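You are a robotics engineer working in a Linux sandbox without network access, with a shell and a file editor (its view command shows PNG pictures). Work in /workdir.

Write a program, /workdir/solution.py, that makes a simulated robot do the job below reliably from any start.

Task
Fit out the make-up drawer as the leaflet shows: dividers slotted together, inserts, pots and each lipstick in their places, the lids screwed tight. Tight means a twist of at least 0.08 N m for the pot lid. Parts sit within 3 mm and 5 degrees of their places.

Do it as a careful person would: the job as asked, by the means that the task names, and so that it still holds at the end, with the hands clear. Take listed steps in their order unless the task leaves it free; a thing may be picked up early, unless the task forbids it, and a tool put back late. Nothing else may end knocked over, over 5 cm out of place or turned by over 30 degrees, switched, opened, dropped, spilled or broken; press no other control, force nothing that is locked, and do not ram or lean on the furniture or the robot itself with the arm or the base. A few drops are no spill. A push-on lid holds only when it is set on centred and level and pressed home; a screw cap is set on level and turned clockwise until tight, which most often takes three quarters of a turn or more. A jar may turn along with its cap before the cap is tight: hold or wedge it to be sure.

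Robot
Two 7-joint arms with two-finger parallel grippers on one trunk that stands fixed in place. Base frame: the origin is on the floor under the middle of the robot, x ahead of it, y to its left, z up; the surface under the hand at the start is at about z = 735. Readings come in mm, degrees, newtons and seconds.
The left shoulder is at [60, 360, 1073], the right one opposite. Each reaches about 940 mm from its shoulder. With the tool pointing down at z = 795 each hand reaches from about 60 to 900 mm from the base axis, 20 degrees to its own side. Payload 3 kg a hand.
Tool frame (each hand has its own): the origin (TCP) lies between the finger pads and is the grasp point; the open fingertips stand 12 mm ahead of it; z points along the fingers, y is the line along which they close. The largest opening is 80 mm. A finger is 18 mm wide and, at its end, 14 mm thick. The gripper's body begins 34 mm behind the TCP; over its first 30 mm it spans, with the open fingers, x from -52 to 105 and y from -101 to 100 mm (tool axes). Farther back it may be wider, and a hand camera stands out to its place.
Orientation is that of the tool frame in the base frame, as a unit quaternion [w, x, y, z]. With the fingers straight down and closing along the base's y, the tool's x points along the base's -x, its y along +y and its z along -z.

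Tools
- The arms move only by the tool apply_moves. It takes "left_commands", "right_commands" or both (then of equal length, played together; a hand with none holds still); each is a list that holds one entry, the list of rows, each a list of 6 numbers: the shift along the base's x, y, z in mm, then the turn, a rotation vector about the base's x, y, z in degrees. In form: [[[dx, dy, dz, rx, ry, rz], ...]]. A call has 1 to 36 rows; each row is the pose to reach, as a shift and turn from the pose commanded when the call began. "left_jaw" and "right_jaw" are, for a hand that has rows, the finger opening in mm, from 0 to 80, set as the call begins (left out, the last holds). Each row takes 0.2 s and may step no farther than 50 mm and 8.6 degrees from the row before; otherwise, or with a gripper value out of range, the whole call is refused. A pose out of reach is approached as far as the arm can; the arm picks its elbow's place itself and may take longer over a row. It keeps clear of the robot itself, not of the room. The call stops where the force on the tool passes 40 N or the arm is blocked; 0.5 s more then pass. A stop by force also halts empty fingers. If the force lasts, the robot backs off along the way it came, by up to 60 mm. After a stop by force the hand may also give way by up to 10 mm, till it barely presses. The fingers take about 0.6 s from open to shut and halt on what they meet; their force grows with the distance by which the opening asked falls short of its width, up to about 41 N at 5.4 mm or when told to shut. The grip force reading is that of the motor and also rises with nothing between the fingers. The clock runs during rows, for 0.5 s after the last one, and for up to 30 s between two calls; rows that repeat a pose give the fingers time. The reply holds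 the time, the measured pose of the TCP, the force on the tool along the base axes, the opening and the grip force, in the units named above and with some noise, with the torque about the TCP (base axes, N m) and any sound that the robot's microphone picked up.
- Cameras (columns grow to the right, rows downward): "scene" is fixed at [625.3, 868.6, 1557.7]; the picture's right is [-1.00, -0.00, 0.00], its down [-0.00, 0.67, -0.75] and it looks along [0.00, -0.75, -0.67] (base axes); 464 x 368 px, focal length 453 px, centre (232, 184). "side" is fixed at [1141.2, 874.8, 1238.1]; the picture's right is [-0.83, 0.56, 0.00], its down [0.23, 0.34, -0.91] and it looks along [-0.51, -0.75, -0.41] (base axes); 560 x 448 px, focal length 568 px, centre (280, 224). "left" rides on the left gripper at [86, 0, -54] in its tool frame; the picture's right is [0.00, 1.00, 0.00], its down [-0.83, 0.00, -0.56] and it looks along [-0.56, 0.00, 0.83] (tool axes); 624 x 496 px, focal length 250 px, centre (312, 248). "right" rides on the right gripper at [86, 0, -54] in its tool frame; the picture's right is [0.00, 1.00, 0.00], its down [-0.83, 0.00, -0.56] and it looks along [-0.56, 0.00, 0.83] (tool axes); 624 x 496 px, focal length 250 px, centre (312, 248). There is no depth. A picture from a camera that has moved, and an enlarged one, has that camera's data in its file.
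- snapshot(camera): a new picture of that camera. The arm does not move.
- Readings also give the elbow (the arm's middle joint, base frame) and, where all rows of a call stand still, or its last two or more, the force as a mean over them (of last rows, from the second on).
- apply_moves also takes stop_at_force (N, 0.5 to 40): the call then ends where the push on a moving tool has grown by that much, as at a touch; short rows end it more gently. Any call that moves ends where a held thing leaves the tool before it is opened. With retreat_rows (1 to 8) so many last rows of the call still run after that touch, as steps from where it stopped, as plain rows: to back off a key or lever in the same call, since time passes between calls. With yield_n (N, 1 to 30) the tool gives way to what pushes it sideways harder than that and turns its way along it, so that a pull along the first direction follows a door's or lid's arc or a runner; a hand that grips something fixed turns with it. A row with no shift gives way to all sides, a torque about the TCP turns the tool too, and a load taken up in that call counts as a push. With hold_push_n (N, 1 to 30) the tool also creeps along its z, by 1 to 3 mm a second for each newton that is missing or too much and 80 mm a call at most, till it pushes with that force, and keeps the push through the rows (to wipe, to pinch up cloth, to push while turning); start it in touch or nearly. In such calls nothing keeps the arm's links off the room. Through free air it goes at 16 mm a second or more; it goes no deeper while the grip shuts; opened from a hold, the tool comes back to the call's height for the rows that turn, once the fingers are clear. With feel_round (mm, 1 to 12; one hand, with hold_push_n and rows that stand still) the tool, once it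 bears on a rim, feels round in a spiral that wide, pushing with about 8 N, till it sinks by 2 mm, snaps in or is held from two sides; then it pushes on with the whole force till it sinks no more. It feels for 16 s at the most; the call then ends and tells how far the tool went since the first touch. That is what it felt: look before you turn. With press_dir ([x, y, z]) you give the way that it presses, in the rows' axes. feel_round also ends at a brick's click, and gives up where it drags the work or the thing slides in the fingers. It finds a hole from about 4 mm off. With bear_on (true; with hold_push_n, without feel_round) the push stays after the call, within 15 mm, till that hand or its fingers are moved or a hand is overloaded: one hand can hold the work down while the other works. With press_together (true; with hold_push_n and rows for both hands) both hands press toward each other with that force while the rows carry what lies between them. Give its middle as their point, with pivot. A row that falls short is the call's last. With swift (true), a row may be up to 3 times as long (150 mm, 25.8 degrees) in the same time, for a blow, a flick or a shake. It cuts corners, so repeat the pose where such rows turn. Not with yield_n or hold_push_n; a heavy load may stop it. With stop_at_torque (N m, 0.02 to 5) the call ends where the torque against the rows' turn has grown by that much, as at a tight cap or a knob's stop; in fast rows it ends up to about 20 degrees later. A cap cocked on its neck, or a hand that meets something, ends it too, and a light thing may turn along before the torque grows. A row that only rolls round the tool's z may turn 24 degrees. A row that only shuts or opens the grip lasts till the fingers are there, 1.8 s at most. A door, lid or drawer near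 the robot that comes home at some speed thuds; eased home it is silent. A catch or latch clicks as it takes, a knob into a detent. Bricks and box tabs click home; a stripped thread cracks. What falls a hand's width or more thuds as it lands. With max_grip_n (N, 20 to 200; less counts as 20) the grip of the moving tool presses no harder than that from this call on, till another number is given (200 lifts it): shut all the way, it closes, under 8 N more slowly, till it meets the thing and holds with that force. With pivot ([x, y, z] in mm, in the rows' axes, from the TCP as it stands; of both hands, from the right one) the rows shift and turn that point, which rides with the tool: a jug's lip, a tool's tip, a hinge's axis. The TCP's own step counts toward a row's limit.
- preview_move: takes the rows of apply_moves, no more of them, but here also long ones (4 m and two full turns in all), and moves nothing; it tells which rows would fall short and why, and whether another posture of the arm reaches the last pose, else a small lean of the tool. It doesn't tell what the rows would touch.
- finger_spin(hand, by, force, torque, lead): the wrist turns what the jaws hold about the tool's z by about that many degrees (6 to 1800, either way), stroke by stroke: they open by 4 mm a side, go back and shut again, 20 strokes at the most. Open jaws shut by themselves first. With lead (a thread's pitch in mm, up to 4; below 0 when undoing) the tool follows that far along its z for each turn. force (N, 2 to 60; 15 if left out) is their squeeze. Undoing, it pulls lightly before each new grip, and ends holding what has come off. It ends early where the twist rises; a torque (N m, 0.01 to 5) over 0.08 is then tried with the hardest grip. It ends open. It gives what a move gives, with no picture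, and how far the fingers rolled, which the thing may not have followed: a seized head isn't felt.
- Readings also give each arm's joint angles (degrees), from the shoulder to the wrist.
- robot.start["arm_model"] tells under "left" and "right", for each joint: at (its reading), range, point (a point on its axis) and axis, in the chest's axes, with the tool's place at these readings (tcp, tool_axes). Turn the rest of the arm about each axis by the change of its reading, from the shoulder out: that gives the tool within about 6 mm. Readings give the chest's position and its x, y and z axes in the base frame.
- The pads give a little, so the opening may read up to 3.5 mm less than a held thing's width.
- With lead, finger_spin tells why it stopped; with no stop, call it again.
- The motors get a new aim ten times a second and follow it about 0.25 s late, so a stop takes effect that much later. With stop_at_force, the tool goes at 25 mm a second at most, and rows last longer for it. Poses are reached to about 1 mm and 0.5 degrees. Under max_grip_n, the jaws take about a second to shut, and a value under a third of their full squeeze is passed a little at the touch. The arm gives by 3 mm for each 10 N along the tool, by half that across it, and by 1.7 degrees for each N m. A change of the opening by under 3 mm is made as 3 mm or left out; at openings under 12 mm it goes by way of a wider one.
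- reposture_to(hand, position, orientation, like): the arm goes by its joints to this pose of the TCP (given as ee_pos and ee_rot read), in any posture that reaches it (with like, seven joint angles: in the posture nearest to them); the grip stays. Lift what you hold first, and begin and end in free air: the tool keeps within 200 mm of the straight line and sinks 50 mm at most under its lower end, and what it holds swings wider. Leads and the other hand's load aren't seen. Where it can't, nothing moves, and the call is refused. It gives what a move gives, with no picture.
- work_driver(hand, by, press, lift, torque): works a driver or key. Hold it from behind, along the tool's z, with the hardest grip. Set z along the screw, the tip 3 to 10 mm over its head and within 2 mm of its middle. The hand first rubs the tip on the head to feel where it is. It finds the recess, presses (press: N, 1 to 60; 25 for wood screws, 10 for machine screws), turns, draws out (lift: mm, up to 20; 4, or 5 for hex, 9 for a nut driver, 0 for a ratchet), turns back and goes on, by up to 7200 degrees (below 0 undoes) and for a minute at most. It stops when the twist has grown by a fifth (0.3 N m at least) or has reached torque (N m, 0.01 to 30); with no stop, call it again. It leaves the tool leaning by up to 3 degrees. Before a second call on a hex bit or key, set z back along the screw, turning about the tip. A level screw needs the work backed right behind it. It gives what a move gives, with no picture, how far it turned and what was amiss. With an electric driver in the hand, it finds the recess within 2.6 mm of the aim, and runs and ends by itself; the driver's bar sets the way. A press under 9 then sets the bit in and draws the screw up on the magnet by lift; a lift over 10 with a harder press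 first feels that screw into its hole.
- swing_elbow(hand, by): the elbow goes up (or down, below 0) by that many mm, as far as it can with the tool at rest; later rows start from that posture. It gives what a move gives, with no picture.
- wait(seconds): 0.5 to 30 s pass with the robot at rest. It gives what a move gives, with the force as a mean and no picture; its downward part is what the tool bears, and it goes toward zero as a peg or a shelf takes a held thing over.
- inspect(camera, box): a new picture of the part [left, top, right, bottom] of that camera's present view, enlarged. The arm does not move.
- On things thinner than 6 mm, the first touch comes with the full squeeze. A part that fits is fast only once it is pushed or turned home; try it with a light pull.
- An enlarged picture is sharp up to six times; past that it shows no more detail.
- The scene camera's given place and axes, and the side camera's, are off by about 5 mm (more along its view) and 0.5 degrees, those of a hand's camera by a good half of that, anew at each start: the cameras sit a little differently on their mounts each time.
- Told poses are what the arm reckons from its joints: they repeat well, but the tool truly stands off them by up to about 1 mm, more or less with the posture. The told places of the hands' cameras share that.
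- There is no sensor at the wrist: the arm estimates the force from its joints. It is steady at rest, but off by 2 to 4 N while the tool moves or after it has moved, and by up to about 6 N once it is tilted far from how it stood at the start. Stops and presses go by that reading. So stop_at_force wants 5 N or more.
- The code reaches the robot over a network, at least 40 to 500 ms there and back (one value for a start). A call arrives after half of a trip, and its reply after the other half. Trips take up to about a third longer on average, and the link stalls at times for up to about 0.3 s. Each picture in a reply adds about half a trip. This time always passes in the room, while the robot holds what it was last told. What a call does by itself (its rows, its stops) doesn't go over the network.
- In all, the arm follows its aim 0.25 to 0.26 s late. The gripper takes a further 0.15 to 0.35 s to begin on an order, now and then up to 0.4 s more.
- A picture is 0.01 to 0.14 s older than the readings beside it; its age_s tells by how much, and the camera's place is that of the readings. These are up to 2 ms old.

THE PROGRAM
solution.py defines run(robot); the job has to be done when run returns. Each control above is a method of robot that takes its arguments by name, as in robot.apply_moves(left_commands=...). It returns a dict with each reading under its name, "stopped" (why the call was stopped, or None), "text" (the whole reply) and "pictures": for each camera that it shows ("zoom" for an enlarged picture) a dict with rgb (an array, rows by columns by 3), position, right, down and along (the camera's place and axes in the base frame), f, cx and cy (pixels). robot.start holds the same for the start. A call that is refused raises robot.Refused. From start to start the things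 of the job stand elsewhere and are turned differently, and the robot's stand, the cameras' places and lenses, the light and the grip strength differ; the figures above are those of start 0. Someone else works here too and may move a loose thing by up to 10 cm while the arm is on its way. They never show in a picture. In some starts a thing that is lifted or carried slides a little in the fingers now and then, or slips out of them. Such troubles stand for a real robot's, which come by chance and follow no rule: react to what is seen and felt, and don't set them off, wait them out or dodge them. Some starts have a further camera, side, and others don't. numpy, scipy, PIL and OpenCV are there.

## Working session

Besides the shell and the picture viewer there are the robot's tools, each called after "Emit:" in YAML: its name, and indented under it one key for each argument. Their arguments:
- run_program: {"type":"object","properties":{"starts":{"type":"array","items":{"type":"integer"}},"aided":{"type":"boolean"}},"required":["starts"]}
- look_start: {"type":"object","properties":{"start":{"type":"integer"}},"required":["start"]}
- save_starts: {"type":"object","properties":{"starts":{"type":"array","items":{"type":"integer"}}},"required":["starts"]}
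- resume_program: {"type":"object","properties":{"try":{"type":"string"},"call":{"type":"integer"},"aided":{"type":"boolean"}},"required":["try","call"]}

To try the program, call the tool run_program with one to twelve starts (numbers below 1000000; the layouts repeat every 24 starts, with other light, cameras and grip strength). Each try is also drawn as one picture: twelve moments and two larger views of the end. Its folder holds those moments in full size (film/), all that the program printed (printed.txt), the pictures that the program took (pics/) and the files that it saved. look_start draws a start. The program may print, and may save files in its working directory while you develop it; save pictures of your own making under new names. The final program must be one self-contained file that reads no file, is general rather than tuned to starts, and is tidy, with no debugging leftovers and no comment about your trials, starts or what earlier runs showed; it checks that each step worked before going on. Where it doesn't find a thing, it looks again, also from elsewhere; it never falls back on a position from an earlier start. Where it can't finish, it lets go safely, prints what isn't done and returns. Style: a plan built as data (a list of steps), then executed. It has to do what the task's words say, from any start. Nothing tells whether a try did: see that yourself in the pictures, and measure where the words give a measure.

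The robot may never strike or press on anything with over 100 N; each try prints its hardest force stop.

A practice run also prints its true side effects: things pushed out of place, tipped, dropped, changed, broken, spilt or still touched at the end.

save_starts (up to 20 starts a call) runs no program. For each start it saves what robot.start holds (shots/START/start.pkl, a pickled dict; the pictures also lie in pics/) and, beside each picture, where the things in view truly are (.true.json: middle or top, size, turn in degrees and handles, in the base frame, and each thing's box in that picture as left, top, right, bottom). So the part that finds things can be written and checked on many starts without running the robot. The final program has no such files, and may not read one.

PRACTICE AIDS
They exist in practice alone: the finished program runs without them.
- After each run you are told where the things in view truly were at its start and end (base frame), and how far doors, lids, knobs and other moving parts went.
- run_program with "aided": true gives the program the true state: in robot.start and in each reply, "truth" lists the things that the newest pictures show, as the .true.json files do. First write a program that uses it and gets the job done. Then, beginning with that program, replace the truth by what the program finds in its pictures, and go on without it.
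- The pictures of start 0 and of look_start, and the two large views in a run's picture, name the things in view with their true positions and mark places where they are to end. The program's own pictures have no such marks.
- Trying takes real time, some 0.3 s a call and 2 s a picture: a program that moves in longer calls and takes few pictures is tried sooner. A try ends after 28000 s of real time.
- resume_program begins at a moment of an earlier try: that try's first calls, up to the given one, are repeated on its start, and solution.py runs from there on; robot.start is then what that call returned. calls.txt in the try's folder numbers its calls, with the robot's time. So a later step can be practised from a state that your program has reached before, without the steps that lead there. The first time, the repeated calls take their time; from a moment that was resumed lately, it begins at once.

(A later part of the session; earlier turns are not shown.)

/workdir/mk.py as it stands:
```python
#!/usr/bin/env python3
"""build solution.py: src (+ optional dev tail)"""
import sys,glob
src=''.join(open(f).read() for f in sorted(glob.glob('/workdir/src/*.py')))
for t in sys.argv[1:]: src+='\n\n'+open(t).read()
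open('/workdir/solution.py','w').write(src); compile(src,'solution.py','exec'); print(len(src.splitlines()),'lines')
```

```bash
cd /workdir; cat src/g_handle.py
```

```text
# ---------------------------------------------------------------- picking and placing

# A place for a thing: its host (None: the table), its pose in the host, the height there of the first edge that it has to
# pass on the way down, how far aside it keeps until then, and the least drop.
Place = namedtuple('Place', 'host pose mouth aside drop', defaults=((0, 0), 0))
# A grip: the tool's pose and the side that it comes from, both in the thing's frame, the width and depth held, and its pitch.
Grip = namedtuple('Grip', 'pose side width depth pitch cost')
# One way to carry a thing: the opening to take it with, the pose that it is to have in its host,
# the opening to leave it with, and how far above that pose the fingers must let go.
Way = namedtuple('Way', 'arm grip opening goal release drop', defaults=(None,) * 4)


def face_grips(shape, face, hold):
    """The grips from the side that the z of a face's frame points to."""
    found, body = [], hand_points(80)[hand_points(80)[:, 2] < -30]
    for heading, offset, depth, pitch in itertools.product(hold.headings, hold.offsets, hold.depths, range(-28, 29, 7)):
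        height = hold.top - depth + depth / 2 * np.cos(np.radians(pitch)) + 9 * abs(np.sin(np.radians(pitch)))
        pose = face @ frame(0, 0, height, heading) @ tool_pose(-offset, 0, 0, 0, pitch) @ frame(z=depth / 2 - FINGERTIP)
        if shape.depth(np.eye(4), apply(pose, body)).max() < -5:
            cost = abs(pitch) / 7 + abs(offset) / 40 + (hold.depths[0] - depth) / 3
            found.append(Grip(pose, face[:3, 2], hold.width, depth, pitch, cost))
    return found


@lru_cache
def top_grips(shape, hold):
    return face_grips(shape, np.eye(4), hold)


@lru_cache
def side_grips(shape, box, period):
    """The grips on a block from its other sides. A plate can also be taken from above anywhere along it, or aslant by its edges."""
    found, plate = [], box[1] < 6
    aslant = [face @ twist([0, 0, 0, roll, 0, 0]) for face in FACES[2:4] for roll in (-32, -16, 16, 32)]
    for face in FACES + aslant if plate else FACES[1:]:
        size = abs(face[:3, :3]) @ box
        base = frame(z=box[2] / 2) @ inv(face) @ frame(z=-size[2] / 2)
        axes = [k for k in (0, 1) if size[k] < 62]
        for k in [k for k in axes if abs(face[k, 2]) < 0.5] or axes:
            end = size[1 - k] / 2 - 10
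            hold = Hold(size[k], size[2], (14, 8), (90 - 90 * k, 270 - 90 * k), np.linspace(-end, end, 2 * int(end / 24 + 0.9) + 1))
            if plate and size[k] > 6:
                hold = hold._replace(depths=(size[2] + 4, size[2] - 0.5))
            elif not period:
                hold = hold._replace(offsets=(0,), **(dict(headings=ANY) if face is FACES[1] else dict(depths=(26,))))
            found += face_grips(shape, base, hold)
    return found


def tool_at(pose, grip, back=0.0):
    """The tool's pose for a grip on a thing at a pose, so far back along its way in."""
    return pose @ frame(*back * grip.side) @ grip.pose


def frame_of(host):
    return np.eye(4) if host is None else host.pose


def pressing(point, heading, pitch):
    """The tool pose at which the lowest edge of the fingertips lies across a point."""
    return tool_pose(*point, heading, pitch) @ frame(-9 * np.sign(pitch), 0, -FINGERTIP)


class Handler(Surveyor):
    """Takes things up and sets them into their places."""

    # ---- choosing a way

    def hand_room(self, tool, opening, thing):
        return self.clearance(apply(tool, hand_points(opening)), thing)

    def opening_for(self, thing, start, grip):
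        """The cost and the widest opening with which the fingers fit around a thing, or None."""
        tool = tool_at(start, grip, max(0, 7 - grip.depth))
        for cost, slack, margin in ((0, 7, 3), (0.7, 4.5, 1.5), (2, 2.5, 0.7), (3, 1.5, 0.3)):
            opening = max(grip.width + 2 * slack, 13)
            if self.hand_room(tool, opening, thing) > margin:
                shuts = all(self.hand_room(tool, width, thing) > 0 for width in np.arange(grip.width + 2, opening, 6))
                return (cost, opening) if shuts else None
        return None

    def release_for(self, thing, way, place):
        """The cost, the opening and the drop with which the fingers can let go of a thing, or None."""
        tool = frame_of(place.host) @ way.goal @ way.grip.pose
        guided = min(0.55 * (place.mouth - place.pose[2, 3]), 15)
        for drop, (cost, slack) in itertools.product(np.arange(place.drop, guided + 0.1, 2), ((0, 4), (0.3, 1.5))):
            opening = max(way.grip.width + 2 * slack, 13)
            if self.hand_room(raised(tool, drop), opening, thing) > 0.6:
                return cost + (drop - place.drop) / 6, opening, drop
        return None

    def takings(self, thing, start, grips):
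        """The arms and grips that reach a thing at a pose from above, with their costs."""
        for arm, grip in itertools.product(self.arms, grips):
            slant = np.degrees(np.arccos(np.clip(start[2, :3] @ grip.side, -1, 1)))
            if slant < 48:
                setbacks = sum(abs(grip.pose[:3, 1] @ other.pose[:3, 1]) > 0.9 for other in thing.failed_grips)
                strain = arm.strain_below(start @ grip.pose) + (arm.pose[2, 3] > HIGH)
                yield grip.cost + slant / 10 + 2 * setbacks + strain, Way(arm, grip)

    def ways(self, thing, start, place, takings=None):
        """The ways to carry a thing from a pose to a place, or just to take it, with their costs, the easiest first."""
        if takings is None:
            takings = self.takings(thing, start, top_grips(thing.shape, thing.kind.hold))
        options, order = [], itertools.count()

        def offer(cost, way):
            if cost < np.inf:
                heapq.heappush(options, (cost, next(order), way))

        for taking in takings:
            offer(*taking)
        while options:
            cost, _, way = heapq.heappop(options)
            if way.opening is None:
                if taking := self.opening_for(thing, start, way.grip):
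                    offer(cost + taking[0], way._replace(opening=taking[1]))
            elif place is None or way.release:
                yield cost, way
            elif way.goal is None:
                roll = way.arm.posture(start @ way.grip.pose)[2]
                for turn in range(0, 360, thing.kind.period or 45):
                    goal = place.pose @ frame(yaw=turn)
                    leave = frame_of(place.host) @ goal @ way.grip.pose
                    offer(cost + way.arm.strain_below(leave) + abs(roll - way.arm.posture(leave)[2]) / 150, way._replace(goal=goal))
            elif leaving := self.release_for(thing, way, place):
                offer(cost + leaving[0], way._replace(release=leaving[1], drop=leaving[2]))

    def effort(self, thing, start, place):
        return next(self.ways(thing, start, place), [np.inf])[0]

    def onward(self, thing, way, place):
        """The cost and the easiest way to a place with a given arm and grip; None if there is none."""
        return next(self.ways(thing, thing.pose, place, [(0, Way(*way[:3]))]), None)

    def choose(self, thing, place, takings=None):
        """The easiest way that the robot confirms it can follow, or None."""
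        for cost, way in itertools.islice(self.ways(thing, thing.pose, place, takings), 20):
            self.park(self.other(way.arm))
            ends = [thing.pose] if place is None else [thing.pose, frame_of(place.host) @ way.goal]
            stops = [[at_height(tool, TABLE + 150), tool] for tool in (end @ way.grip.pose for end in ends)]
            if way.arm.reaches([pose for over, tool in stops for pose in (over, tool, over)]):
                log('way', thing.kind.name, way.arm.side, 'cost', float(cost), 'at', way.grip.pose[:3, 3], 'pitch', round(pitch_of(thing.pose @ way.grip.pose)), 'stretch', [round(way.arm.posture(s[1])[0]) for s in stops], way.opening, way.release, way.drop)
                return way
        return None

    # ---- picking

    def watch(self, arm, thing):
        """Make sure that the things that stand around one are still where they were."""
        if gone := self.gone([t for t in self.loose() if t is not thing and apart(t.pose, thing.pose) < 160], [arm.look()]):
            self.lose(*gone)

    def relook(self, arm, thing):
        """Find a thing anew from close by."""
        if thing.carrier is self.rack:
            views = [arm.look()]
            self.sight_host(arm, self.rack, views)
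            found = fit(thing.shape, thing.pose, views, [2, 0.3, 0, 0, 0, 0.2], [12, 0, 0, 0, 0, 0], others=self.bodies(thing))
        else:
            views = [arm.look(np.vstack([thing.corners + [x, y, 0] for x, y in square(12)]))]
            if tilt_of(thing.pose) < 1 and thing.kind not in DIVIDERS:
                found = settle(thing.kind, thing.pose, views, self.bodies(thing))
                found = found._replace(pose=nearest_twin(found.pose, thing.pose, thing.kind.period))
            else:
                thing.views = thing.views + views
                pose = polish(thing.kind, thing.pose, thing.views, self.bodies(thing)).pose
                found = refit(thing.shape, pose, views, self.bodies(thing))
        log('relook', thing.kind.name, untwist(inv(thing.pose) @ found.pose), found.score, found.count)
        if found.count > 25:
            if found.score < 0.5:
                self.lose(thing)
            thing.pose = found.pose

    def close_on(self, thing, way):
        """Feel down to a grip and shut the fingers. A flat thing is taken with the fingertips on what it lies on."""
        arm, grip = way.arm, way.grip
        target = tool_at(thing.pose, grip, -2 * (grip.depth < 6))
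        for _ in range(2):
            touched = arm.feel(target)
            short = norm(arm.pose[:3, 3] - tool_at(thing.pose, grip)[:3, 3])
            if short < (3 if touched or grip.depth < 6 else 1.2):
                break
        log('grip', thing.kind.name, untwist(inv(tool_at(thing.pose, grip)) @ arm.pose))
        if short > 3.5 or not max(grip.width - 5, 1.5) < arm.jaws(0) < grip.width + 2.5:
            thing.failed_grips, thing.views = thing.failed_grips + [grip], []
            arm.jaws(way.opening)
            arm.go(tool_at(thing.pose, grip, grip.depth + 15), 10)
            raise Trouble(f'the fingers did not get hold of the {thing.kind.name}')

    def grasp(self, thing, way):
        arm, grip = way.arm, way.grip
        clear = max(grip.depth, thing.kind.hold.depths[0])
        self.travel(arm, raised(tool_at(thing.pose, grip, clear + 12), 48), way.opening)
        self.relook(arm, thing)
        self.watch(arm, thing)
        for _ in range(3):
            arm.go(tool_at(thing.pose, grip, clear + 12))
            self.relook(arm, thing)
            if norm(untwist(inv(arm.pose) @ tool_at(thing.pose, grip, clear + 12))) < 4:
                break
        if self.hand_room(tool_at(thing.pose, grip, max(0, 7 - grip.depth)), way.opening, thing) < -0.5:
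            raise Trouble(f'the fingers have no room around the {thing.kind.name}')
        self.close_on(thing, way)

    def take_over(self, thing, way):
        """Note that a thing is in a hand now, squared and centred by the fingers."""
        thing.hand_to(way.arm)
        off = untwist(thing.local @ way.grip.pose)
        thing.way = way
        thing.local = thing.gripped = twist(off * [thing.kind is not POT, 0, 1, 0, 1, 0]) @ inv(way.grip.pose)

    def pick(self, thing, way):
        self.grasp(thing, way)
        stood, thing.origin = tilt_of(thing.pose) < 1, (way.arm, way.arm.pose)
        self.take_over(thing, way)
        way.arm.go(raised(way.arm.pose, 25), 8)
        if not stood:
            self.sight_load(way.arm, thing, [way.arm.look(), way.arm.look(thing.corners)], 0)

    # ---- placing

    def sight_load(self, arm, thing, views, doubt=0.055):
        """Measure where the held thing sits in the hand: as it was gripped, unless a slide fits better by more than the doubt."""
        start, others = arm.pose @ thing.gripped, self.bodies(thing) + self.other(arm).body
        pivot = arm.pose @ inv(tool_pose(0, 0, 0, 0, thing.way.grip.pitch))
        sigma, spans = ([0, 0.7, 0.3, 0.2, 0.2, 0.5], None) if thing.kind in DIVIDERS else ([1, 0.7, 0.7, 0.5, 1, 2], [2, 1, 0, 0, 0, 0])
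        firm = fit(thing.shape, start, views, sigma, spans, pivot, others)
        slides = [fit(thing.shape, pivot @ frame(z=-down) @ inv(pivot) @ start, views, np.maximum(sigma, [1, 0, 2.5, 0, 2.5, 0]),
                      [0, 1, 3, 0, 8, 0], pivot, others) for down in (-2, 2, 7, 12) if doubt < 1]
        best = max([firm] + slides, key=lambda f: contrast(thing.shape, f.pose, views, others) * (1 + doubt * (f is firm)))
        log('load', 'SLID' * (best is not firm), *[x for f in (firm, best)[:1 + (best is not firm)] for x in (untwist(inv(pivot) @ f.pose @ inv(start) @ pivot), f.score, contrast(thing.shape, f.pose, views, others))], best.count, arm.width)
        if best.score < 0.25:
            raise Trouble(f'the {thing.kind.name} is not to be seen in the hand')
        thing.pose = best.pose
        if best is not firm:
            thing.gripped = thing.local

    def sight(self, arm, thing, host, doubt=0.055):
        """Measure the held thing and its host. Gives the pictures."""
        views = [arm.look(None if host in (self.drawer, self.rack, None) else host.corners), arm.look(thing.corners)]
        self.sight_load(arm, thing, views, doubt)
        if host is not None:
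            self.sight_host(arm, host, views)
        return views

    def line_up(self, arm, thing, place, way):
        """Tell whether the held thing is right over the mouth of its place; if it is not, move it there."""
        goal = frame_of(place.host) @ at_height(way.goal, place.mouth + 2.5)
        turn = untwist(goal @ inv(thing.pose))[3:]
        log('miss', untwist(inv(goal) @ thing.pose), arm.stray, arm.moves)
        if norm(turn) < 0.7 and abs(np.radians(turn[2])) * thing.shape.size[0] < 0.7:
            if norm(goal[:3, 3] - thing.pose[:3, 3]) < 1.3:
                return True
            turn *= 0
        # The arm cannot turn by less than half a degree, so a fine turn is made by way of a wider one.
        tool, wide = (twist([*goal[:3, 3], *by]) @ frame(*-thing.pose[:3, 3]) @ arm.pose
                      for by in (turn, turn + [0, 0, 2 * (0 < norm(turn) < 0.7)]))
        arm.play(arm.line(arm.pose, raised(wide, 5), 3, 2)[-28:] + [raised(tool, dz) for dz in (4, 2.5, 1, 0)], stop_at_force=7)
        return False

    def lower(self, arm, thing, place, way):
        """Lower the lined-up thing into its place. Tells whether it went all the way in."""
        seat = raised(frame_of(place.host) @ way.goal, way.drop)
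        tool = frame(*seat[:3, 3] - thing.pose[:3, 3]) @ arm.pose
        arm.feel(raised(tool, -3 * (way.drop == 0)), step=1.5, start=at_height(tool, arm.pose[2, 3]))
        log('down', thing.pose[2, 3] - seat[2, 3], untwist(inv(seat) @ thing.pose), arm.force)
        leeway = max(5, 0.3 * (place.mouth - way.goal[2, 3]) - way.drop) if thing.kind in DIVIDERS else 2.5
        return thing.pose[2, 3] < seat[2, 3] + leeway

    def set_in(self, arm, thing, place, way, gate):
        """Bring a held thing down beside the walls to the mouth of its place, and lower it into that."""
        self.sight(arm, thing, place.host)
        arm.go(at_height(frame_of(place.host) @ gate, thing.pose[2, 3]) @ inv(thing.local))
        if arm.feel(frame_of(place.host) @ gate @ inv(thing.local)):
            raise Trouble(f'the {thing.kind.name} met something on its way down')
        for again in (False, True, True, True):
            for count in range(6):
                self.sight(arm, thing, place.host, 0 if again and not count else 0.055)
                if self.line_up(arm, thing, place, way):
                    break
            start = arm.pose
            if self.lower(arm, thing, place, way):
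                return
            log('RETRY')
            arm.go(raised(start, 3), 4)
        raise Trouble(f'the {thing.kind.name} did not go in')

    def sight_groove(self, divider, seat, views):
        """Turn the drawer about the far one of two grooves till the near one, which the camera sees best, fits exactly."""
        end = divider.shape.size[0] / 2 * np.sign(apply(inv(divider.pose), views[0].eye)[0])
        sides = Shape(DRAWER.shape.solids, [apply(seat, [(0.97 * end, y, 0), (end, y, 0)]) for y in (-2.35, 2.35)], 0.1)
        found = fit(sides, self.drawer.pose, views, [0, 0, 0, 0, 0, 1], None, self.drawer.pose @ seat @ frame(-end),
                    self.bodies(self.drawer), reaches=(1.5, 1, 0.8))
        log('groove', untwist(inv(self.drawer.pose @ seat @ frame(end)) @ found.pose @ seat @ frame(end)), found.score, found.count)
        if found.score > 0.7:
            self.drawer.pose = found.pose

    def set_level(self, arm, divider, host, rest):
        """Lower a held divider onto an edge, where it turns level in the fingers: its tilt cannot be seen from the hand."""
        tool = host.pose @ rest @ inv(divider.local)
        arm.go(at_height(tool, arm.pose[2, 3]))
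        arm.feel(raised(tool, 18))
        if not arm.feel(raised(tool, -8), step=1.5):
            raise Trouble(f'the {divider.kind.name} has slid in the fingers')
        log('rim', arm.pose[2, 3] - tool[2, 3], arm.force)
        divider.pose = host.pose @ levelled(inv(host.pose) @ divider.pose, rest[2, 3])
        divider.gripped = divider.local
        arm.go(raised(arm.aim, 6), 3)

    def slot_in(self, arm, divider, place, way, gate):
        """Set a held divider level beside its grooves or its slot in the rack, and lower it into them."""
        self.sight_host(arm, place.host, [arm.look()])
        self.set_level(arm, divider, place.host, at_height(gate, place.mouth))
        views = self.sight(arm, divider, place.host, 1)
        if place.host is self.drawer:
            self.sight_groove(divider, at_height(way.goal, RIM), views)
        for _ in range(10):
            if self.line_up(arm, divider, place, way):
                break
        start = arm.pose
        if not self.lower(arm, divider, place, way):
            log('RETRY')
            arm.go(raised(start, 60), 8)
            raise Trouble(f'the {divider.kind.name} did not go in')

    def put(self, thing, place, way):
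        arm, plate = way.arm, thing.kind in DIVIDERS
        gate = frame(*place.aside) @ at_height(way.goal, place.mouth + 2.5)
        above = frame_of(place.host) @ gate
        self.travel(arm, at_height(above, max(TABLE + 72, above[2, 3] + (100 if plate else 20))) @ inv(thing.local))
        if place.host and place.host.carrier:
            self.sight_host(arm, place.host.carrier, [arm.look()])
        (self.slot_in if plate else self.set_in)(arm, thing, place, way, gate)
        thing.hand_to(place.host)
        thing.local, thing.failed_grips = way.goal, []
        arm.jaws(way.release)
        arm.go(raised(arm.aim, thing.kind.hold.depths[0] + 35), 8)

    # ---- pressing with the fingertips

    def reach_down(self, points, thing, shift=(0, 0, 0)):
        """The arm and the tool pose with which the shut fingertips most easily press on a thing at one of some points,
        with room to draw it along by a shift; None if there is none."""
        options, path = [], np.linspace(0, shift, int(norm(shift) / 3) + 1)[:, None] + [0, 0, 2]
        for point, arm, pitch, turn in itertools.product(points, self.arms, (0, 7, 14, 21, -7, -14), range(0, 360, 15)):
            tool = pressing(point, heading_of(arm.pose) + turn, pitch)
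            strain = max(arm.strain_below(tool), arm.strain(frame(*shift) @ tool))
            options.append((strain + abs(pitch) / 7 + abs(wrap(turn)) / 90 + 2 * (arm.pose[2, 3] > HIGH), arm, tool))
        for cost, arm, tool in sorted(options, key=lambda option: option[0]):
            if cost < np.inf and self.clearance(np.vstack(apply(tool, hand_points(0)) + path), thing) > 1:
                return arm, tool
        return None

    def touch(self, arm, tool, force=6, above=4):
        """Feel down to a pose at which the fingertips should meet something. Gives how much higher they met it."""
        arm.go(raised(tool, above), 8)
        if not arm.feel(raised(tool, -8 - force / 3), force, 1.5):
            raise Trouble('the fingertips met nothing')
        return arm.pose[2, 3] - tool[2, 3]

    def rub(self, arm, centre, target, turn, push):
        """Press the touching fingertips on a thing, draw its centre to a target, turn it about that, and lift off."""
        touch, down = inv(frame(*centre)) @ arm.pose, dict(hold_push_n=push, press_dir=[0, 0, -1])
        arm.play([arm.pose] * 6, **down)
        shares = np.r_[np.linspace(0, 1, int(norm(target - centre) / 4) + 2)[1:], np.ones(int(abs(turn) / 8.3) + 2)]
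        turns = np.r_[np.linspace(0, turn, len(shares) - 1), turn]
        rows = [frame(*centre + share * (target - centre), 0, angle) @ touch for share, angle in zip(shares, turns)]
        for part in np.array_split(rows, len(rows) // 37 + 1):
            arm.play([at_height(row, arm.pose[2, 3]) for row in part], **down)
        log('rub', arm.side, round(pitch_of(arm.pose)), turn, push, 'off', arm.pose[:2, 3] - rows[-1][:2, 3], arm.force)
        arm.play([raised(arm.pose, dz) for dz in (4, 12, 22, 32, 32)])
```

```bash
cd /workdir; cat src/g_pass.py; cat src/i_plan.py
```

```text
# ---------------------------------------------------------------- turning things over, from hand to hand

STAND_OFF = 190


def hands_apart(first, second):
    """Whether two hands can hold a thing with these grips, and come and go, without touching."""
    for grip, other in ((first, second), (second, first)):
        solid, points = hand_shape(round(other.width + 12), True), hand_points(round(grip.width + 12))
        for back, other_back in ((0, 0), (20, 0), (50, 0), (0, 20), (0, 50)):
            if solid.depth(tool_at(np.eye(4), other, other_back), apply(tool_at(np.eye(4), grip, back), points)).max() > -4:
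                return False
    return True


class Passer(Handler):
    """Brings a thing that lies the wrong way up into a grip from above by passing it from hand to hand."""

    def meetings(self, thing, ways):
        """Poses of a thing over the table in which two hands can hold it, each from its own side, the easiest first."""
        left, right = (apply(way.grip.pose, [0, 0, -250]) for way in sorted(ways, key=lambda way: -way.arm.sign))
        square_up = twist([0, 0, 0, *Rotation.align_vectors([[0, 1, 0]], [left - right])[0].as_rotvec(degrees=True)])
        rolled = [twist([0, 0, 0, 0, roll, 0]) @ square_up @ frame(*-thing.shape.middle) for roll in range(0, 360, 15)]
        dips = [np.array([(pose @ way.grip.pose)[2, 1:3] for way in ways]) for pose in rolled]
        rolled = [(pose, dip[:, 1].sum()) for pose, dip in zip(rolled, dips) if abs(dip[:, 0]).max() < 0.8 and dip[:, 1].max() < 0.15]
        options = []
        for x, y in lattice(range(320, 701, 60), range(-480, 481, 60)):
            inside, beside = -gap(square(1, x, y), self.table), gap(square(1, x, y), self.drawer.outline)
            for (pose, dip), turn in itertools.product(rolled * int(inside > 0), range(-45, 46, 15)):
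                pose = frame(x, y, TABLE + 130, turn) @ pose
                strain = sum(way.arm.strain(tool_at(pose, way.grip, back), 30) for way in ways for back in (0, STAND_OFF))
                cost = strain + 2 * dip + abs(turn - bearing((x, y))) / 50 + max(0, 3 - inside / 40) + np.clip(1.5 - beside / 40, 0, 1.5)
                options += [(cost, pose)] * int(cost < np.inf)
        for _, pose in sorted(options, key=lambda option: option[0])[:200]:
            hands = [apply(tool_at(pose, way.grip, back), hand_points(80)) for way in ways for back in (0, 60, 120, STAND_OFF)]
            points = np.vstack(hands + [apply(pose, thing.shape.points)])
            if apply(inv(self.leaflet.pose), points)[:, 1].max() < 40:
                for lift in range(-70, 80, 15):
                    if self.clearance(points + [0, 0, lift], thing) > 22:
                        yield raised(pose, lift)
                        break

    def first_grips(self, thing, start):
        """The ways to take a thing at a pose by any of its sides, the easiest first."""
        grips = side_grips(thing.shape, thing.kind.box, thing.kind.period) + top_grips(thing.shape, thing.kind.hold)
        return self.ways(thing, start, None, self.takings(thing, start, grips))

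    def chain(self, thing, place):
        """The easiest row of grips, in one hand after the other, that ends with a way to a place; None if there is none."""
        tops, sides = top_grips(thing.shape, thing.kind.hold), side_grips(thing.shape, thing.kind.box, thing.kind.period)
        nexts = {arm: [(6 + grip.cost, Way(arm, grip, grip.width + 12)) for grip in sides if grip.pitch == 0] for arm in self.arms}
        for arm, grip in itertools.product(self.arms, tops):
            way = Way(arm, grip, max(grip.width + 12, 13))
            cost, onward = self.onward(thing, way, place) or (9, None)
            if onward or thing.kind not in DIVIDERS:
                nexts[arm].append((grip.cost + cost, way._replace(goal=place.pose)))
        firsts, order = itertools.islice(self.first_grips(thing, thing.pose), 40), itertools.count()
        options, unreachable = [(cost, next(order), [way]) for cost, way in firsts], set()
        for _ in range(4000):
            if not options:
                break
            cost, _, ways = heapq.heappop(options)
            if id(ways[0]) in unreachable or len(ways) > 1 and not hands_apart(ways[-2].grip, ways[-1].grip):
                continue
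            if ways[-1].goal is None:
                for more, way in nexts[self.other(ways[-1].arm)]:
                    if len(ways) < 2 or way.goal is not None:
                        heapq.heappush(options, (cost + more, next(order), ways + [way]))
            elif not self.choose(thing, None, [(0, ways[0])]):
                unreachable.add(id(ways[0]))
            elif all(next(self.meetings(thing, pair), None) is not None for pair in zip(ways, ways[1:])):
                log('chain', cost, [(w.arm.side, w.grip.side.round(), w.grip.pose[:3, 3].round(), w.grip.pitch) for w in ways])
                return ways
        return None

    def hand_over(self, thing, way):
        """Pass a held thing to the other hand, which takes it in a given way."""
        giver, taker = thing.way, way.arm
        self.park(taker)
        for pose in itertools.islice(self.meetings(thing, [giver, way]), 12):
            offer, start = pose @ inv(thing.local), tool_at(pose, way.grip, STAND_OFF)
            if giver.arm.reaches([raised(offer, 60), offer, tool_at(pose, giver.grip, STAND_OFF)]):
                self.route(giver.arm, offer)
                if taker.reaches([start, pose @ way.grip.pose]):
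                    break
        else:
            raise Trouble(f'the hands cannot meet to pass on the {thing.kind.name}')
        log('meeting', apply(pose, thing.shape.middle), offer[:3, 2], start[:3, 2])
        self.sight_load(giver.arm, thing, [giver.arm.look(), giver.arm.look(thing.corners)], 0)
        self.route(taker, tool_at(thing.pose, way.grip, STAND_OFF), way.opening)
        try:
            for back in (60, 15):
                taker.go(tool_at(thing.pose, way.grip, way.grip.depth + back), 25)
                pivot = frame(*apply(thing.pose, thing.shape.middle)) @ frame(*-taker.pose[:3, 3]) @ taker.pose
                found = fit(thing.shape, thing.pose, [taker.look(thing.corners)], [2, 2, 1, 1, 1, 1], [4, 4, 0, 0, 0, 0], pivot,
                            self.bodies(thing) + giver.arm.body)
                log('offered', untwist(inv(pivot) @ found.pose @ inv(thing.pose) @ pivot), found.score, found.count)
                if found.score < 0.4:
                    raise Trouble(f'the {thing.kind.name} is not to be seen in the {giver.arm.side} hand')
                thing.pose = found.pose
            self.close_on(thing, way)
        except Trouble:
            taker.go(tool_at(thing.pose, way.grip, STAND_OFF), 25, way.opening)
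            self.park(taker)
            raise
        retreat = frame(*thing.pose[:3, :3] @ giver.grip.side * STAND_OFF) @ giver.arm.pose
        self.take_over(thing, way)
        giver.arm.jaws(giver.grip.width + 12)
        with suppress(FellShort):
            giver.arm.go(retreat, 20)
        self.park(giver.arm)
        self.sight_load(taker, thing, [taker.look(), taker.look(thing.corners)], 0)


# ---------------------------------------------------------------- the plan, in the leaflet's order

# needs: the parts that have to be in their places before the step.
Step = namedtuple('Step', 'action part needs kind place', defaults=((), None, None))
ATTEMPTS = 10


def grooves(x, y, yaw, aside, drop=0):
    return Place('drawer', frame(x, y, FLOOR, yaw), RIM, aside, drop)


def cell(x, y):
    return Place('drawer', frame(x, y, FLOOR), GRID, (-2.5 * np.sign(x) * (abs(x) > 90), -2.5 * np.sign(y)))


def hole(x, y):
    return Place('lipstick stand', frame(x, y, 12 if y > 0 else 6), 40 if y > 0 else 33)


LONGS = {'back long divider': 32, 'front long divider': -32}
SHORTS = {'left short divider': -64, 'middle short divider': 0, 'right short divider': 64}
INSERTS = ((CADDY, -32, -64), (PAD, 32, 0), (STAND, -32, 64))
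LIPSTICKS = ((RED, -13.5, -13.5), (ORANGE, 13.5, -13.5), (BLACK, -13.5, 13.5), (BLUE, 13.5, 13.5))
CORNERS = {'back left': (-96, 64), 'back right': (96, 64), 'front left': (-96, -64), 'front right': (96, -64)}
PLAN = [
    Step(Job.survey_table, 'drawer'),
    *[Step(Job.fit_in, part, ['drawer'], LONG, grooves(0, y, 0, (0, 8))) for part, y in LONGS.items()],
    # A short divider is let go just before the notches interlock, so that it can find its own way into them.
    *[Step(Job.fit_in, part, LONGS, SHORT, grooves(x, 0, 90, (8, 0), 15)) for part, x in SHORTS.items()],
    *[Step(Job.fit_in, kind.name, SHORTS, kind, cell(x, y)) for kind, x, y in INSERTS],
    *[Step(Job.fit_in, kind.name, [STAND.name], kind, hole(x, y)) for kind, x, y in LIPSTICKS],
    *[Step(Job.fit_in, f'{corner} pot', SHORTS, POT, cell(*xy)) for corner, xy in CORNERS.items()],
    *[step for corner, xy in CORNERS.items() for step in (
        Step(Job.fit_in, f'{corner} lid', [f'{corner} pot'], LID, Place(f'{corner} pot', frame(z=LID_RESTING), POT_HEIGHT)),
        *[Step(action, f'{corner} lid', [f'{corner} lid'], LID, cell(*xy)) for action in (Job.screw_down, Job.tighten, Job.centre)])],
    Step(Job.look_over, 'drawer', ['drawer']),
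]


def run(robot):
    job, attempts = Job(robot), [0] * len(PLAN)
    while True:
        left = [k for k, step in enumerate(PLAN) if (step.action, step.part) not in job.done]
        ready = [k for k in left if attempts[k] < ATTEMPTS and all(part in job.parts for part in PLAN[k].needs)]
        if not ready:
            break
        job.attempt(PLAN[ready[0]], attempts[ready[0]] > 0)
        attempts[ready[0]] += 1
    for arm in job.arms:
        with suppress(Trouble, robot.Refused):
            job.park(arm)
    print('Not done: ' + ', '.join(dict.fromkeys(PLAN[k].part for k in left)) if left else 'The drawer is fitted out.')
```

```bash
cd /workdir; cat src/h_job.py
```

```text
# ---------------------------------------------------------------- the job

GENTLE_PUSH, LIGHT_PUSH, FIRM_PUSH, PRESS_OPENING = 6, 10, 24, 20


class Job(Passer):
    """Carries out the steps of the plan. parts holds the things that are in their places, by name."""

    def __init__(self, robot):
        super().__init__(robot)
        self.parts, self.seats, self.done = {}, {}, set()

    def survey_table(self, step):
        self.take_stock()
        self.parts[step.part] = self.drawer

    def place_of(self, step):
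        return step.place._replace(host=self.parts[step.place.host])

    def undo(self, part, why):
        """Count a part as not in its place after all, so that its steps come up again."""
        del self.parts[part]
        self.done = {(action, name) for action, name in self.done if name != part}
        raise Trouble(why)

    # ---- bringing things within reach

    def rack_room(self, pose):
        """How near the rack and its dividers would come to other things at a pose."""
        riders = self.riders(self.rack)
        points = np.vstack([apply(pose @ t.local, t.shape.points) for t in riders] + [apply(pose, self.rack.shape.points)])
        return self.clearance(np.c_[points[:, :2], np.full(len(points), TABLE + 10)], self.rack, *riders)

    def rack_path(self, kind, place):
        """The small slide and turn of the rack that best brings its dividers of a kind within reach, or None."""
        start, options = self.rack.pose, []
        for shift, turn in [(0, 0), *itertools.product(range(-40, 41, 8), range(-24, 25, 8))]:
            path = [start @ frame(0, share * shift, 0, share * turn) for share in np.linspace(0.1, 1, 10)]
            near_home = apart(path[-1], self.rack_home) < 42 and abs(yaw_of(inv(self.rack_home) @ path[-1])) < 25
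            if not options or near_home and min(map(self.rack_room, path[1::2])) > 3:
                self.rack.pose = path[-1]
                cost = max(self.effort(t, t.pose, place) for t in self.riders(self.rack) if t.kind is kind)
                options.append((cost + abs(shift) / 40 + abs(turn) / 24 + 1, path) if options else (cost, None))
                self.rack.pose = start
        return min(options, key=lambda option: option[0])[1]

    def shift_rack(self, path):
        """Move the rack along a path, holding it by a divider."""
        start, riders = self.rack.pose, self.riders(self.rack)
        log('shift rack', untwist(inv(start) @ path[-1]))
        handle = min(riders, key=lambda t: self.effort(t, t.pose, None))
        takings = []
        for cost, way in self.takings(handle, handle.pose, top_grips(handle.shape, handle.kind.hold)):
            tools = [pose @ handle.local @ way.grip.pose for pose in path]
            room = self.clearance(np.vstack([apply(tool, hand_points(13)) for tool in tools]), self.rack, *riders)
            if room > 3:
                takings.append((cost + way.arm.strain_below(tools[-1]) + max(0, 8 - room), way))
        way = self.choose(handle, None, takings)
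        if way is None:
            raise Trouble('the rack is out of reach')
        self.grasp(handle, way)
        arm, grip = way.arm, inv(start) @ way.arm.pose
        arm.play([pose @ grip for pose in path + path[-1:]], stop_at_force=15)
        self.rack.pose = levelled(arm.pose @ inv(grip), TABLE)
        arm.jaws(way.opening)
        arm.go(raised(arm.pose, 90), 15)
        self.sight_host(arm, self.rack, [arm.look()])

    def rests(self, thing):
        """Places to set a thing aside: free slots for a divider, else spots among the other things with room for the fingers."""
        if thing.kind in DIVIDERS:
            return [Place(self.rack, frame(0, y, RACK_FLOOR), RACK_RIBS, (0, 5.4)) for y in self.free_slots(thing)]
        points = ground(self.drawer.pose[:3, 3], 500, 20, TABLE).reshape(-1, 3)
        outlines = [t.outline for t in self.things if t is not thing and t.carrier is None]
        return [Place(None, frame(x, y, TABLE, yaw), TABLE) for x, y, _ in points if gap(square(1, x, y), self.table) < -30
                and min(gap(disc(50) + [x, y], outline) for outline in outlines) > 0 for yaw in (0, 45)]

    def relay(self, thing, place):
        """Set an upright thing down where another grip, or the other arm, can take it on to its place. Tells whether it did."""
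        rests = self.rests(thing) if tilt_of(thing.pose) < 20 and self.effort(thing, thing.pose, None) < np.inf else []
        costs = [self.effort(thing, thing.pose, rest) + self.effort(thing, frame_of(rest.host) @ rest.pose, place) for rest in rests]
        for k in np.argsort(costs)[:5]:
            if costs[k] < np.inf and (way := self.choose(thing, rests[k])):
                log('relay to', rests[k].pose[:2, 3], costs[k], len(rests))
                self.pick(thing, way)
                self.put(thing, rests[k], way)
                return True
        return False

    def turn_over(self, thing, place):
        """Pass a thing from hand to hand into a grip from above, and put it in its place or aside. Tells whether it did."""
        ways = self.chain(thing, place)
        if ways:
            self.pick(thing, ways[0])
            for way in ways[1:]:
                self.hand_over(thing, way)
            if onward := self.onward(thing, thing.way, place):
                self.put(thing, place, onward[1])
            else:
                self.set_aside(thing)
        return bool(ways)

    def draw_out(self, thing):
        """Drag a thing that the fingers cannot get around into the open, with the fingertips pressed on top of it."""
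        skin, middle = apply(raised(thing.pose, 1), thing.shape.skin[0]), apply(thing.pose, thing.shape.middle)
        lengthwise = frame(yaw=bearing(thing.pose[:, thing.shape.size.argmax()]))
        spots = [(middle + lengthwise[:3, 0] * share * thing.shape.size.max())[:2] for share in (0, -0.2, 0.2)]
        tops = [(*spot, skin[norm(skin[:, :2] - spot, axis=1) < 16, 2].max() - 1) for spot in spots]
        shifts = [apply(lengthwise, [x, y, 0]) for distance in (25, 45, 70) for x, y in disc(distance, 12)]
        room = min(self.clearance(skin, thing), 0) - 0.5
        for shift in sorted(shifts, key=lambda shift: norm(shift) + gap(square(1, *(middle + shift)[:2]), self.table) / 4):
            end, swept = frame(*shift) @ thing.pose, np.vstack(skin + np.linspace(0, shift, 25)[:, None])
            if self.clearance(swept, thing) > room and any(self.first_grips(thing, end)) and (press := self.reach_down(tops, thing, shift)):
                log('nudge', thing.kind.name, shift)
                arm, tool = press
                self.travel(arm, raised(tool, 40), 0)
                self.touch(arm, tool, above=10)
                self.rub(arm, middle[:2], (middle + shift)[:2], 0, GENTLE_PUSH)
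                thing.pose = end
                self.forget(thing)
                return
        raise Trouble(f'the fingers cannot get at the {thing.kind.name}')

    # ---- putting things in

    def supply(self, kind, place):
        """The thing of a kind, not yet used, to take for a place: one that is in the way, else the easiest to carry."""
        self.seek_missing()
        for _ in range(2):
            spare = [t for t in self.things if t.kind is kind and t not in self.parts.values()]
            if spare:
                return min(spare, key=lambda t: len(spare) > 1 and (
                    not self.lies_in(t, place), len(t.failed_grips) // 2, not self.in_the_way(t), self.effort(t, t.pose, place)))
            if not self.seek_everywhere(kind):
                raise Trouble(f'no {kind.name} is to be found')

    def in_the_way(self, thing):
        """Whether a loose thing lies in the drawer or on the rack, and can be taken from there."""
        below = (self.drawer, self.rack, *self.riders(self.rack)) * (thing.carrier is None)
        return any(gap(thing.outline, t.outline) < 0 for t in below) and any(self.first_grips(thing, thing.pose))

    def lies_in(self, thing, place):
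        """Whether a thing has got into a place, if not all the way."""
        goal = frame_of(place.host) @ place.pose
        off = untwist(inv(nearest_twin(goal, thing.pose, thing.kind.period)) @ thing.pose)
        return norm(off[:2]) < 4 and norm(off[3:]) < 8 and off[2] < max(3, 0.6 * (place.mouth - place.pose[2, 3]))

    def carry(self, thing, place):
        """Bring a thing to its place, or at least to where it is easier to take."""
        if thing.carrier is self.rack and self.effort(thing, thing.pose, place) > 9:
            if path := self.rack_path(thing.kind, place):
                self.shift_rack(path)
        if thing.carrier is None and len(thing.failed_grips) > 3:
            self.draw_out(thing)
        elif way := self.choose(thing, place):
            self.pick(thing, way)
            self.put(thing, place, way)
        elif not self.relay(thing, place) and not self.turn_over(thing, place):
            self.draw_out(thing)

    def press_home(self, divider, seat):
        """Push a divider down into its grooves and notches, and feel that it is down."""
        before = self.drawer.pose
        press = self.reach_down(apply(before @ seat, [[0, 0, DIVIDER_HEIGHT]]), divider)
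        if press is None:
            raise Trouble(f'the fingertips cannot get at the {divider.kind.name}')
        arm, tool = press
        self.travel(arm, raised(tool, 55), 0)
        self.sight_host(arm, self.drawer, [arm.look()])
        tool = self.drawer.pose @ inv(before) @ tool
        high = self.touch(arm, tool, 12, 55)
        log('pressed', high)
        if 1.5 <= high < 19:
            high = self.touch(arm, tool, 25, high + 5)
            log('pressed', high)
        arm.go(raised(tool, 55), 15)
        if high >= 1.5:
            self.lose(divider)

    def confirm(self, thing, place):
        """See that a thing sits in its place."""
        seat = nearest_twin(place.host.pose @ place.pose, thing.pose, thing.kind.period)
        arm = min(self.arms, key=lambda arm: norm(arm.pose[:3, 3] - seat[:3, 3]))
        thing.hand_to(place.host)
        thing.pose = seat
        if norm(arm.pose[:3, 3] - seat[:3, 3]) > 120:
            self.glance(self.nearest_arm(seat[:3, 3]), seat[:3, 3], TABLE + 130)
        views = [arm.look(), arm.look(thing.corners)]
        self.sight_host(arm, self.drawer, views)
        spans = [0, 0, 0, 0, 0, 0] if thing.kind in DIVIDERS else [3, 3, 0, 0, 0, 4]
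        found = fit(thing.shape, thing.pose, views, [2, 2, 0.7, 0.3, 0.3, 3], spans, others=self.bodies(thing))
        log('check', thing.kind.name, untwist(inv(thing.pose) @ found.pose), found.score, found.count)
        if found.score < 0.55:
            self.lose(thing)

    def fit_in(self, step):
        place = self.place_of(step)
        for _ in range(4):
            thing = self.supply(step.kind, place)
            if self.lies_in(thing, place):
                break
            self.carry(thing, place)
        else:
            raise Trouble(f'the {thing.kind.name} has not got to its place')
        if thing.kind in DIVIDERS:
            self.press_home(thing, place.pose)
        self.confirm(thing, place)
        self.parts[step.part], self.seats[step.part] = thing, place.pose

    # ---- screwing lids tight

    def stroke_for(self, lid):
        """The length, the arm, the first heading and the pitch of a long clockwise stroke on top of a lid."""
        top, best = np.r_[lid.pose[:2, 3], TABLE + FLOOR + LID_SEATED + LID_HEIGHT], (0, None)
        skin = hand_points(PRESS_OPENING)
        for pitch, arm in itertools.product((0, 7, -7, 14, -14, 17, 20), sorted(self.arms, key=lambda arm: arm.pose[2, 3] > HIGH)):
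            headings = bearing(top - arm.shoulder) + np.sort(arm.sign * np.arange(*arm.roll_range, 8))[::-1]
            tools = [pressing(top, heading, pitch) for heading in headings]
            free = [arm.strain_below(tool) < np.inf and self.clearance(apply(tool, skin), lid, lid.carrier) > -0.5 for tool in tools]
            for ok, run in itertools.groupby(zip(headings, free), key=lambda pair: pair[1]):
                run = [heading for heading, _ in run]
                if ok and run[0] - run[-1] - 8 > best[0]:
                    best = (min(run[0] - run[-1] - 8, 280), arm, run[0] - 4, pitch)
            if best[0] >= 70:
                break
        if best[0] < 24:
            raise Trouble('the lid is out of reach')
        return best

    def over_lid(self, step, whole=False):
        """Hover over a lid and see where its pot stands. Gives the arm, the tool's pose on the lid and the room to turn."""
        lid = self.parts[step.part]
        pot = lid.carrier
        length, arm, heading, pitch = self.stroke_for(lid)
        heading -= 0 if whole else min(length / 2 - 12, 40)
        self.travel(arm, raised(pressing(apply(lid.pose, [0, 0, LID_HEIGHT]), heading, pitch), 28), PRESS_OPENING)
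        self.sight_host(arm, self.drawer, [arm.look()])
        views = [arm.look(np.vstack([pot.corners, lid.corners]))]
        found = fit(pot.shape.plus(lid.shape, lid.local), levelled(pot.pose, TABLE + FLOOR), views, [2, 2, 0.3, 0, 0, 3],
                    [5, 5, 0, 0, 0, 7], others=self.bodies(lid, pot))
        log('pot', untwist(inv(self.drawer.pose @ step.place.pose) @ nearest_twin(found.pose, self.drawer.pose, 90)), found.score, found.count)
        if found.score < 0.35:
            raise Trouble('the lid is not to be seen on its pot')
        pot.pose = found.pose
        return arm, pressing(apply(lid.pose, [0, 0, LID_HEIGHT]), heading, pitch), length

    def turn_lid(self, step, arm, turn, push):
        self.rub(arm, self.parts[step.part].pose[:2, 3], (self.drawer.pose @ step.place.pose)[:2, 3], turn, push)

    def screw_down(self, step):
        """Turn a lid clockwise under a light push until it sinks no further."""
        lid, heights, total, push = self.parts[step.part], [], 0, LIGHT_PUSH
        while push < FIRM_PUSH and total < 2500:
            arm, tool, length = self.over_lid(step, whole=True)
            height = lid.local[2, 3] + self.touch(arm, tool)
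            log('height', total, height)
            earlier = [before for turned, before in heights if turned <= total - 250]
            heights.append((total, height))
            lid.local = frame(z=max(height - length * THREAD / 360, LID_SEATED))
            if earlier and earlier[-1] - height < 0.55:
                if height < LID_SEATED + 1.5:
                    arm.go(raised(arm.pose, 30), 10)
                    return
                push, heights = push + 6, heights[-1:]
            self.turn_lid(step, arm, -length, push)
            total += length
        self.undo(step.part, 'the lid does not take the thread')

    def tighten(self, step):
        """Wind a seated lid up in short strokes under a firm push, with which the fingertips slip only when it is tight."""
        for _ in range(4):
            arm, tool, _ = self.over_lid(step)
            self.touch(arm, tool)
            self.turn_lid(step, arm, -22, FIRM_PUSH)

    def centre(self, step):
        """Draw a closed pot back to the middle of its cell, with a push too gentle to loosen the lid."""
        pot = self.parts[step.part].carrier
        for _ in range(6):
            arm, tool, _ = self.over_lid(step)
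            goal = nearest_twin(self.drawer.pose @ step.place.pose, pot.pose, 90)
            turn = yaw_of(inv(pot.pose) @ goal)
            if apart(goal, pot.pose) < 1.5 and abs(turn) < 2.5:
                return
            self.touch(arm, tool)
            self.turn_lid(step, arm, turn, GENTLE_PUSH)
        raise Trouble('the pot does not stay in the middle of its cell')

    def look_over(self, step):
        """See once more that all the parts sit in their places, and bring up the steps again for those that do not."""
        middle = self.drawer.pose[:3, 3]
        arm = self.nearest_arm(middle)
        views = [view for turn in (-70, 0, 70) for view in self.glance(arm, middle, TABLE + 150, turn, self.drawer.corners)]
        self.sight_host(arm, self.drawer, views)
        for part, thing in list(self.parts.items())[1:]:
            found = refit(thing.shape, thing.pose, views, self.bodies(thing), 3)
            seat = nearest_twin(thing.carrier.pose @ self.seats[part], found.pose, thing.kind.period)
            log('FINAL', part, untwist(inv(seat) @ found.pose)[[0, 1, 5]], round(float(found.score), 2), found.count, untwist(inv(found.pose) @ fit(thing.shape, found.pose, views, [2, 2, 2, 1, 1, 2], others=self.bodies(thing)).pose)[2:5])
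            if found.score > 0.5 and self.riders(thing):
                thing.pose = found.pose
            if found.count > 60 and found.score < 0.3 and not self.riders(thing):
                self.forget(thing)
                self.undo(part, f'the {part} is not in its place')
            if thing.kind is POT and found.score > 0.5 and (apart(seat, found.pose) > 2.3 or abs(yaw_of(inv(seat) @ found.pose)) > 4):
                self.done -= {(Job.centre, name) for name, lid in self.parts.items() if lid.carrier is thing}

    # ---- the frame around the steps

    def set_aside(self, thing):
        """Put a held thing down at the nearest resting place."""
        rests = sorted(self.rests(thing), key=lambda rest: apart(frame_of(rest.host) @ rest.pose, thing.pose))
        for rest in rests[:40]:
            if onward := self.onward(thing, thing.way, rest):
                self.put(thing, rest, onward[1])
                return

    def clear_hands(self):
        """Set down whatever a hand still holds, and raise the hands."""
        for arm in self.arms:
            thing = self.load(arm)
            for _ in range(3):
                if thing and thing.carrier is arm and arm.jaws(0) > 1.5:
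                    with suppress(Trouble, self.robot.Refused):
                        self.set_aside(thing)
            if thing and thing.carrier is arm:
                with suppress(Trouble, self.robot.Refused):
                    if arm.width > 1.5 and thing.origin[0] is arm:
                        self.travel(arm, raised(thing.origin[1], 25))
                    if arm.width > 1.5:
                        arm.feel(raised(arm.pose, TABLE - 3 - thing.corners[:, 2].min()))
                arm.jaws(max(thing.way.grip.width + 6, 13))
                log('LET GO', thing.kind.name, thing.pose[:3, 3] - [0, 0, TABLE])
                self.forget(thing)
            if arm.pose[2, 3] < TABLE + 140:
                arm.play(arm.line(arm.pose, at_height(arm.pose, TABLE + 150), 12))

    def attempt(self, step, again):
        """Try a step once, and leave the hands free if it goes wrong."""
        try:
            if again and self.parts:
                self.check_drawer()
            step.action(self, step)
            self.done.add((step.action, step.part))
        except (Trouble, self.robot.Refused) as trouble:
            print(f'{step.part}: {trouble}')
            log('TROUBLE', step.part, trouble)
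            self.clear_hands()
```

```bash
cd /workdir; python3 mk.py x_dev.py x_run.py; cat x_dev.py x_run.py x_slip.py tmp/slips.py; df -h . | tail -1; nproc
```

```text
2373 lines
import resource, pickle, time, traceback, base64
LOG=open('log.txt','w'); REC=[]; CALLS=[0]
def log(*a):
    f=lambda x: np.array2string(np.asarray(x,float),precision=2,suppress_small=True,max_line_width=200) if isinstance(x,(np.ndarray,float,np.floating)) else str(x)
    LOG.write(f'[{CALLS[0]}/{len(REC)}] '+' '.join(f(x) for x in a)+'\n'); LOG.flush()
class Counting:
    def __init__(s,r): s._r=r; s.start=r.start; s.Refused=r.Refused
    def __getattr__(s,n):
        g=getattr(s._r,n)
        def call(**k):
            CALLS[0]+=1; r=g(**k)
            if not isinstance(r,dict): return r
            if r.get('stopped') and 'as was asked' not in str(r['stopped']): log('   stopped:',str(r['stopped'])[:160])
            for key in r:
                if 'sound' in key or 'heard' in key: log('   sound:',r[key])
            s.last=r
            for line in str(r['text'] if isinstance(r,dict) else '').splitlines():
                if any(w in line.lower() for w in ('sound','heard','microphone','crack','thud','click')): log('   TEXT:',line[:200])
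            return r
        return call
SCENE=[None]
def state_of(sc):
    idx=lambda c: c.side if isinstance(c,Arm) else sc.things.index(c) if c in sc.things else None
    return dict(things=[(t.kind.name,t.local,idx(t.carrier)) for t in sc.things],gripped=[getattr(t,'gripped',None) for t in sc.things],done=[(a.__name__,p) for a,p in getattr(sc,'done',())],parts={n:sc.things.index(t) for n,t in getattr(sc,'parts',{}).items() if t in sc.things},extra={k:getattr(sc,k,None) for k in ('table','rack_home')},arms=[dict(mount=a.mount,white=a.white,camera=a.camera,bias=a.bias.copy(),looks=a.looks,shoulder=a.shoulder,roll_range=a.roll_range,pose=a.pose,width=a.width) for a in sc.arms])
_look=Arm.look
def look(self,points=None):
    v=_look(self,points)
    REC.append(dict(jpg=cv2.imencode('.jpg',v.rgb,[1,97])[1],told=v.told,pose=v.pose,white=v.white,f=v.focal,centre=v.centre,tool=self.pose,width=self.width,side=self.side,call=CALLS[0],state=state_of(SCENE[0]) if SCENE[0] else None)); return v
Arm.look=look
MARKS={}
def mark(sc,name): MARKS[name]=(CALLS[0],state_of(sc)); log('== mark',name)
def restore(cls,robot,st):
    sc=cls.__new__(cls); sc.robot=robot; sc.arms=[]; sc.things=[]
    for side,d in zip(('left','right'),st['arms']):
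        a=Arm.__new__(Arm); a.robot=robot; a.side=side; a.sign=1 if side=='left' else -1; a.bias=np.zeros(3); a.looks=0; a.__dict__.update(d); a.bias=a.bias.copy(); del a.__dict__['camera']; a.parking=tool_pose(346,525*a.sign,1100,0); a.easy_joints=[10,-17,8,135,3,62,17]; a.stray=np.zeros(3); a.moves=0
        if robot is not None:
            r=robot.wait(seconds=0.5); a.note(r); a.lens=View(robot.snapshot(camera=side)['pictures'][side])
        sc.arms.append(a)
    K={k.name:k for k in globals().values() if isinstance(k,Kind)}
    for n,l,c in st['things']: sc.add(K[n],l)
    for t,(n,l,c) in zip(sc.things,st['things']):
        t.carrier=None if c is None else sc.arms[c=='right'] if isinstance(c,str) else sc.things[c]; t.local=l
    one=lambda k: next((t for t in sc.things if t.kind is k),None)
    sc.drawer,sc.leaflet,sc.rack=one(DRAWER),one(LEAFLET),one(RACK)
    sc.seats={s.part:s.place.pose for s in PLAN if s.action is Job.fit_in}; sc.missing=[]; sc.parts={n:sc.things[i] for n,i in st.get('parts',{}).items()}; sc.__dict__.update(st.get('extra',{}))
    for t,g in zip(sc.things,st.get('gripped',[])): t.gripped=g
    sc.done={(getattr(Job,a),p) for a,p in st.get('done',[])}
    return sc
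def dump(): pickle.dump(dict(rec=REC,marks=MARKS),open('rec.pkl','wb'))
def run(robot):
    t0=time.time(); G=globals(); left=[]
    try:
        job=restore(Job,Counting(robot),STATE) if 'STATE' in G else Job(Counting(robot)); SCENE[0]=job
        attempts=[0]*len(PLAN)
        if 'STATE' in G and not job.done: job.done={(s.action,s.part) for s in PLAN[:FIRST]}
        while True:
            left=[k for k,step in enumerate(PLAN[:G.get('LAST',99)]) if (step.action,step.part) not in job.done]
            ready=[k for k in left if attempts[k]<G.get("TRIES",8) and all(part in job.parts for part in PLAN[k].needs)]
            if not ready: break
            n=ready[0]; attempts[n]+=1
            if attempts[n]==1: mark(job,f's{n}')
            log('#### STEP',n,PLAN[n].part,PLAN[n].action.__name__,'cpu',round(time.process_time()),'MB',resource.getrusage(0).ru_maxrss//1024,round(time.time()-t0))
            job.attempt(PLAN[n],attempts[n]>1)
        mark(job,'end')
        for arm in job.arms: job.park(arm)
    except Exception: log(traceback.format_exc()); print('CRASH')
    print('left',left,'calls',CALLS[0],'pics',len(REC),'time',round(time.time()-t0),'cpu',round(time.process_time()),'MB',resource.getrusage(0).ru_maxrss//1024); dump()
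# emulated slips: SLIPS = {step: [rows until the jaws let go, ...]}
ARMED=[]; RNG=np.random.default_rng(globals().get('SEED',0)); KICK=globals().get('KICK',1)
_play=Arm.play
def play(self,poses,jaw=None,**o):
    held=SCENE[0] and SCENE[0].load(self)
    if held and ARMED and not o and jaw is None and tilt_of(held.pose)<5:
        n=ARMED[0]
        if len(poses)<=n: ARMED[0]-=len(poses)
        else:
            ARMED.pop(0); poses=list(poses)
            if n: _play(self,poses[:n])
            h=SCENE[0].clearance(apply(held.pose,held.shape.points),held); k=KICK*np.clip((h-5)/25,0,1)
            d=twist(RNG.uniform(-1,1,6)*k*[6,9,0,20,4 if held.kind in DIVIDERS else 20,6])
            if k>0: _play(self,self.line(self.pose,self.pose@d)); poses=[p@d for p in poses]
            log('EMULATED SLIP',held.kind.name,'at height',held.corners[:,2].min()-TABLE,untwist(d))
            try: _play(self,(poses[n:]+poses[-1:]*3)[:3],self.width+6)
            finally: raise Trouble('emulated slip')
    return _play(self,poses,jaw,**o)
Arm.play=play
_attempt=Job.attempt
def attempt(self,step,again):
    n=[i for i,s in enumerate(PLAN) if s is step][0]
    if n in SLIPS: ARMED[:]=SLIPS.pop(n)
    _attempt(self,step,again)
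Job.attempt=attempt
SLIPS={1:[5],2:[7],3:[6],4:[9],5:[5]}
TRIES=4
/dev/vda        252G   12G   70G  15% /
2
```

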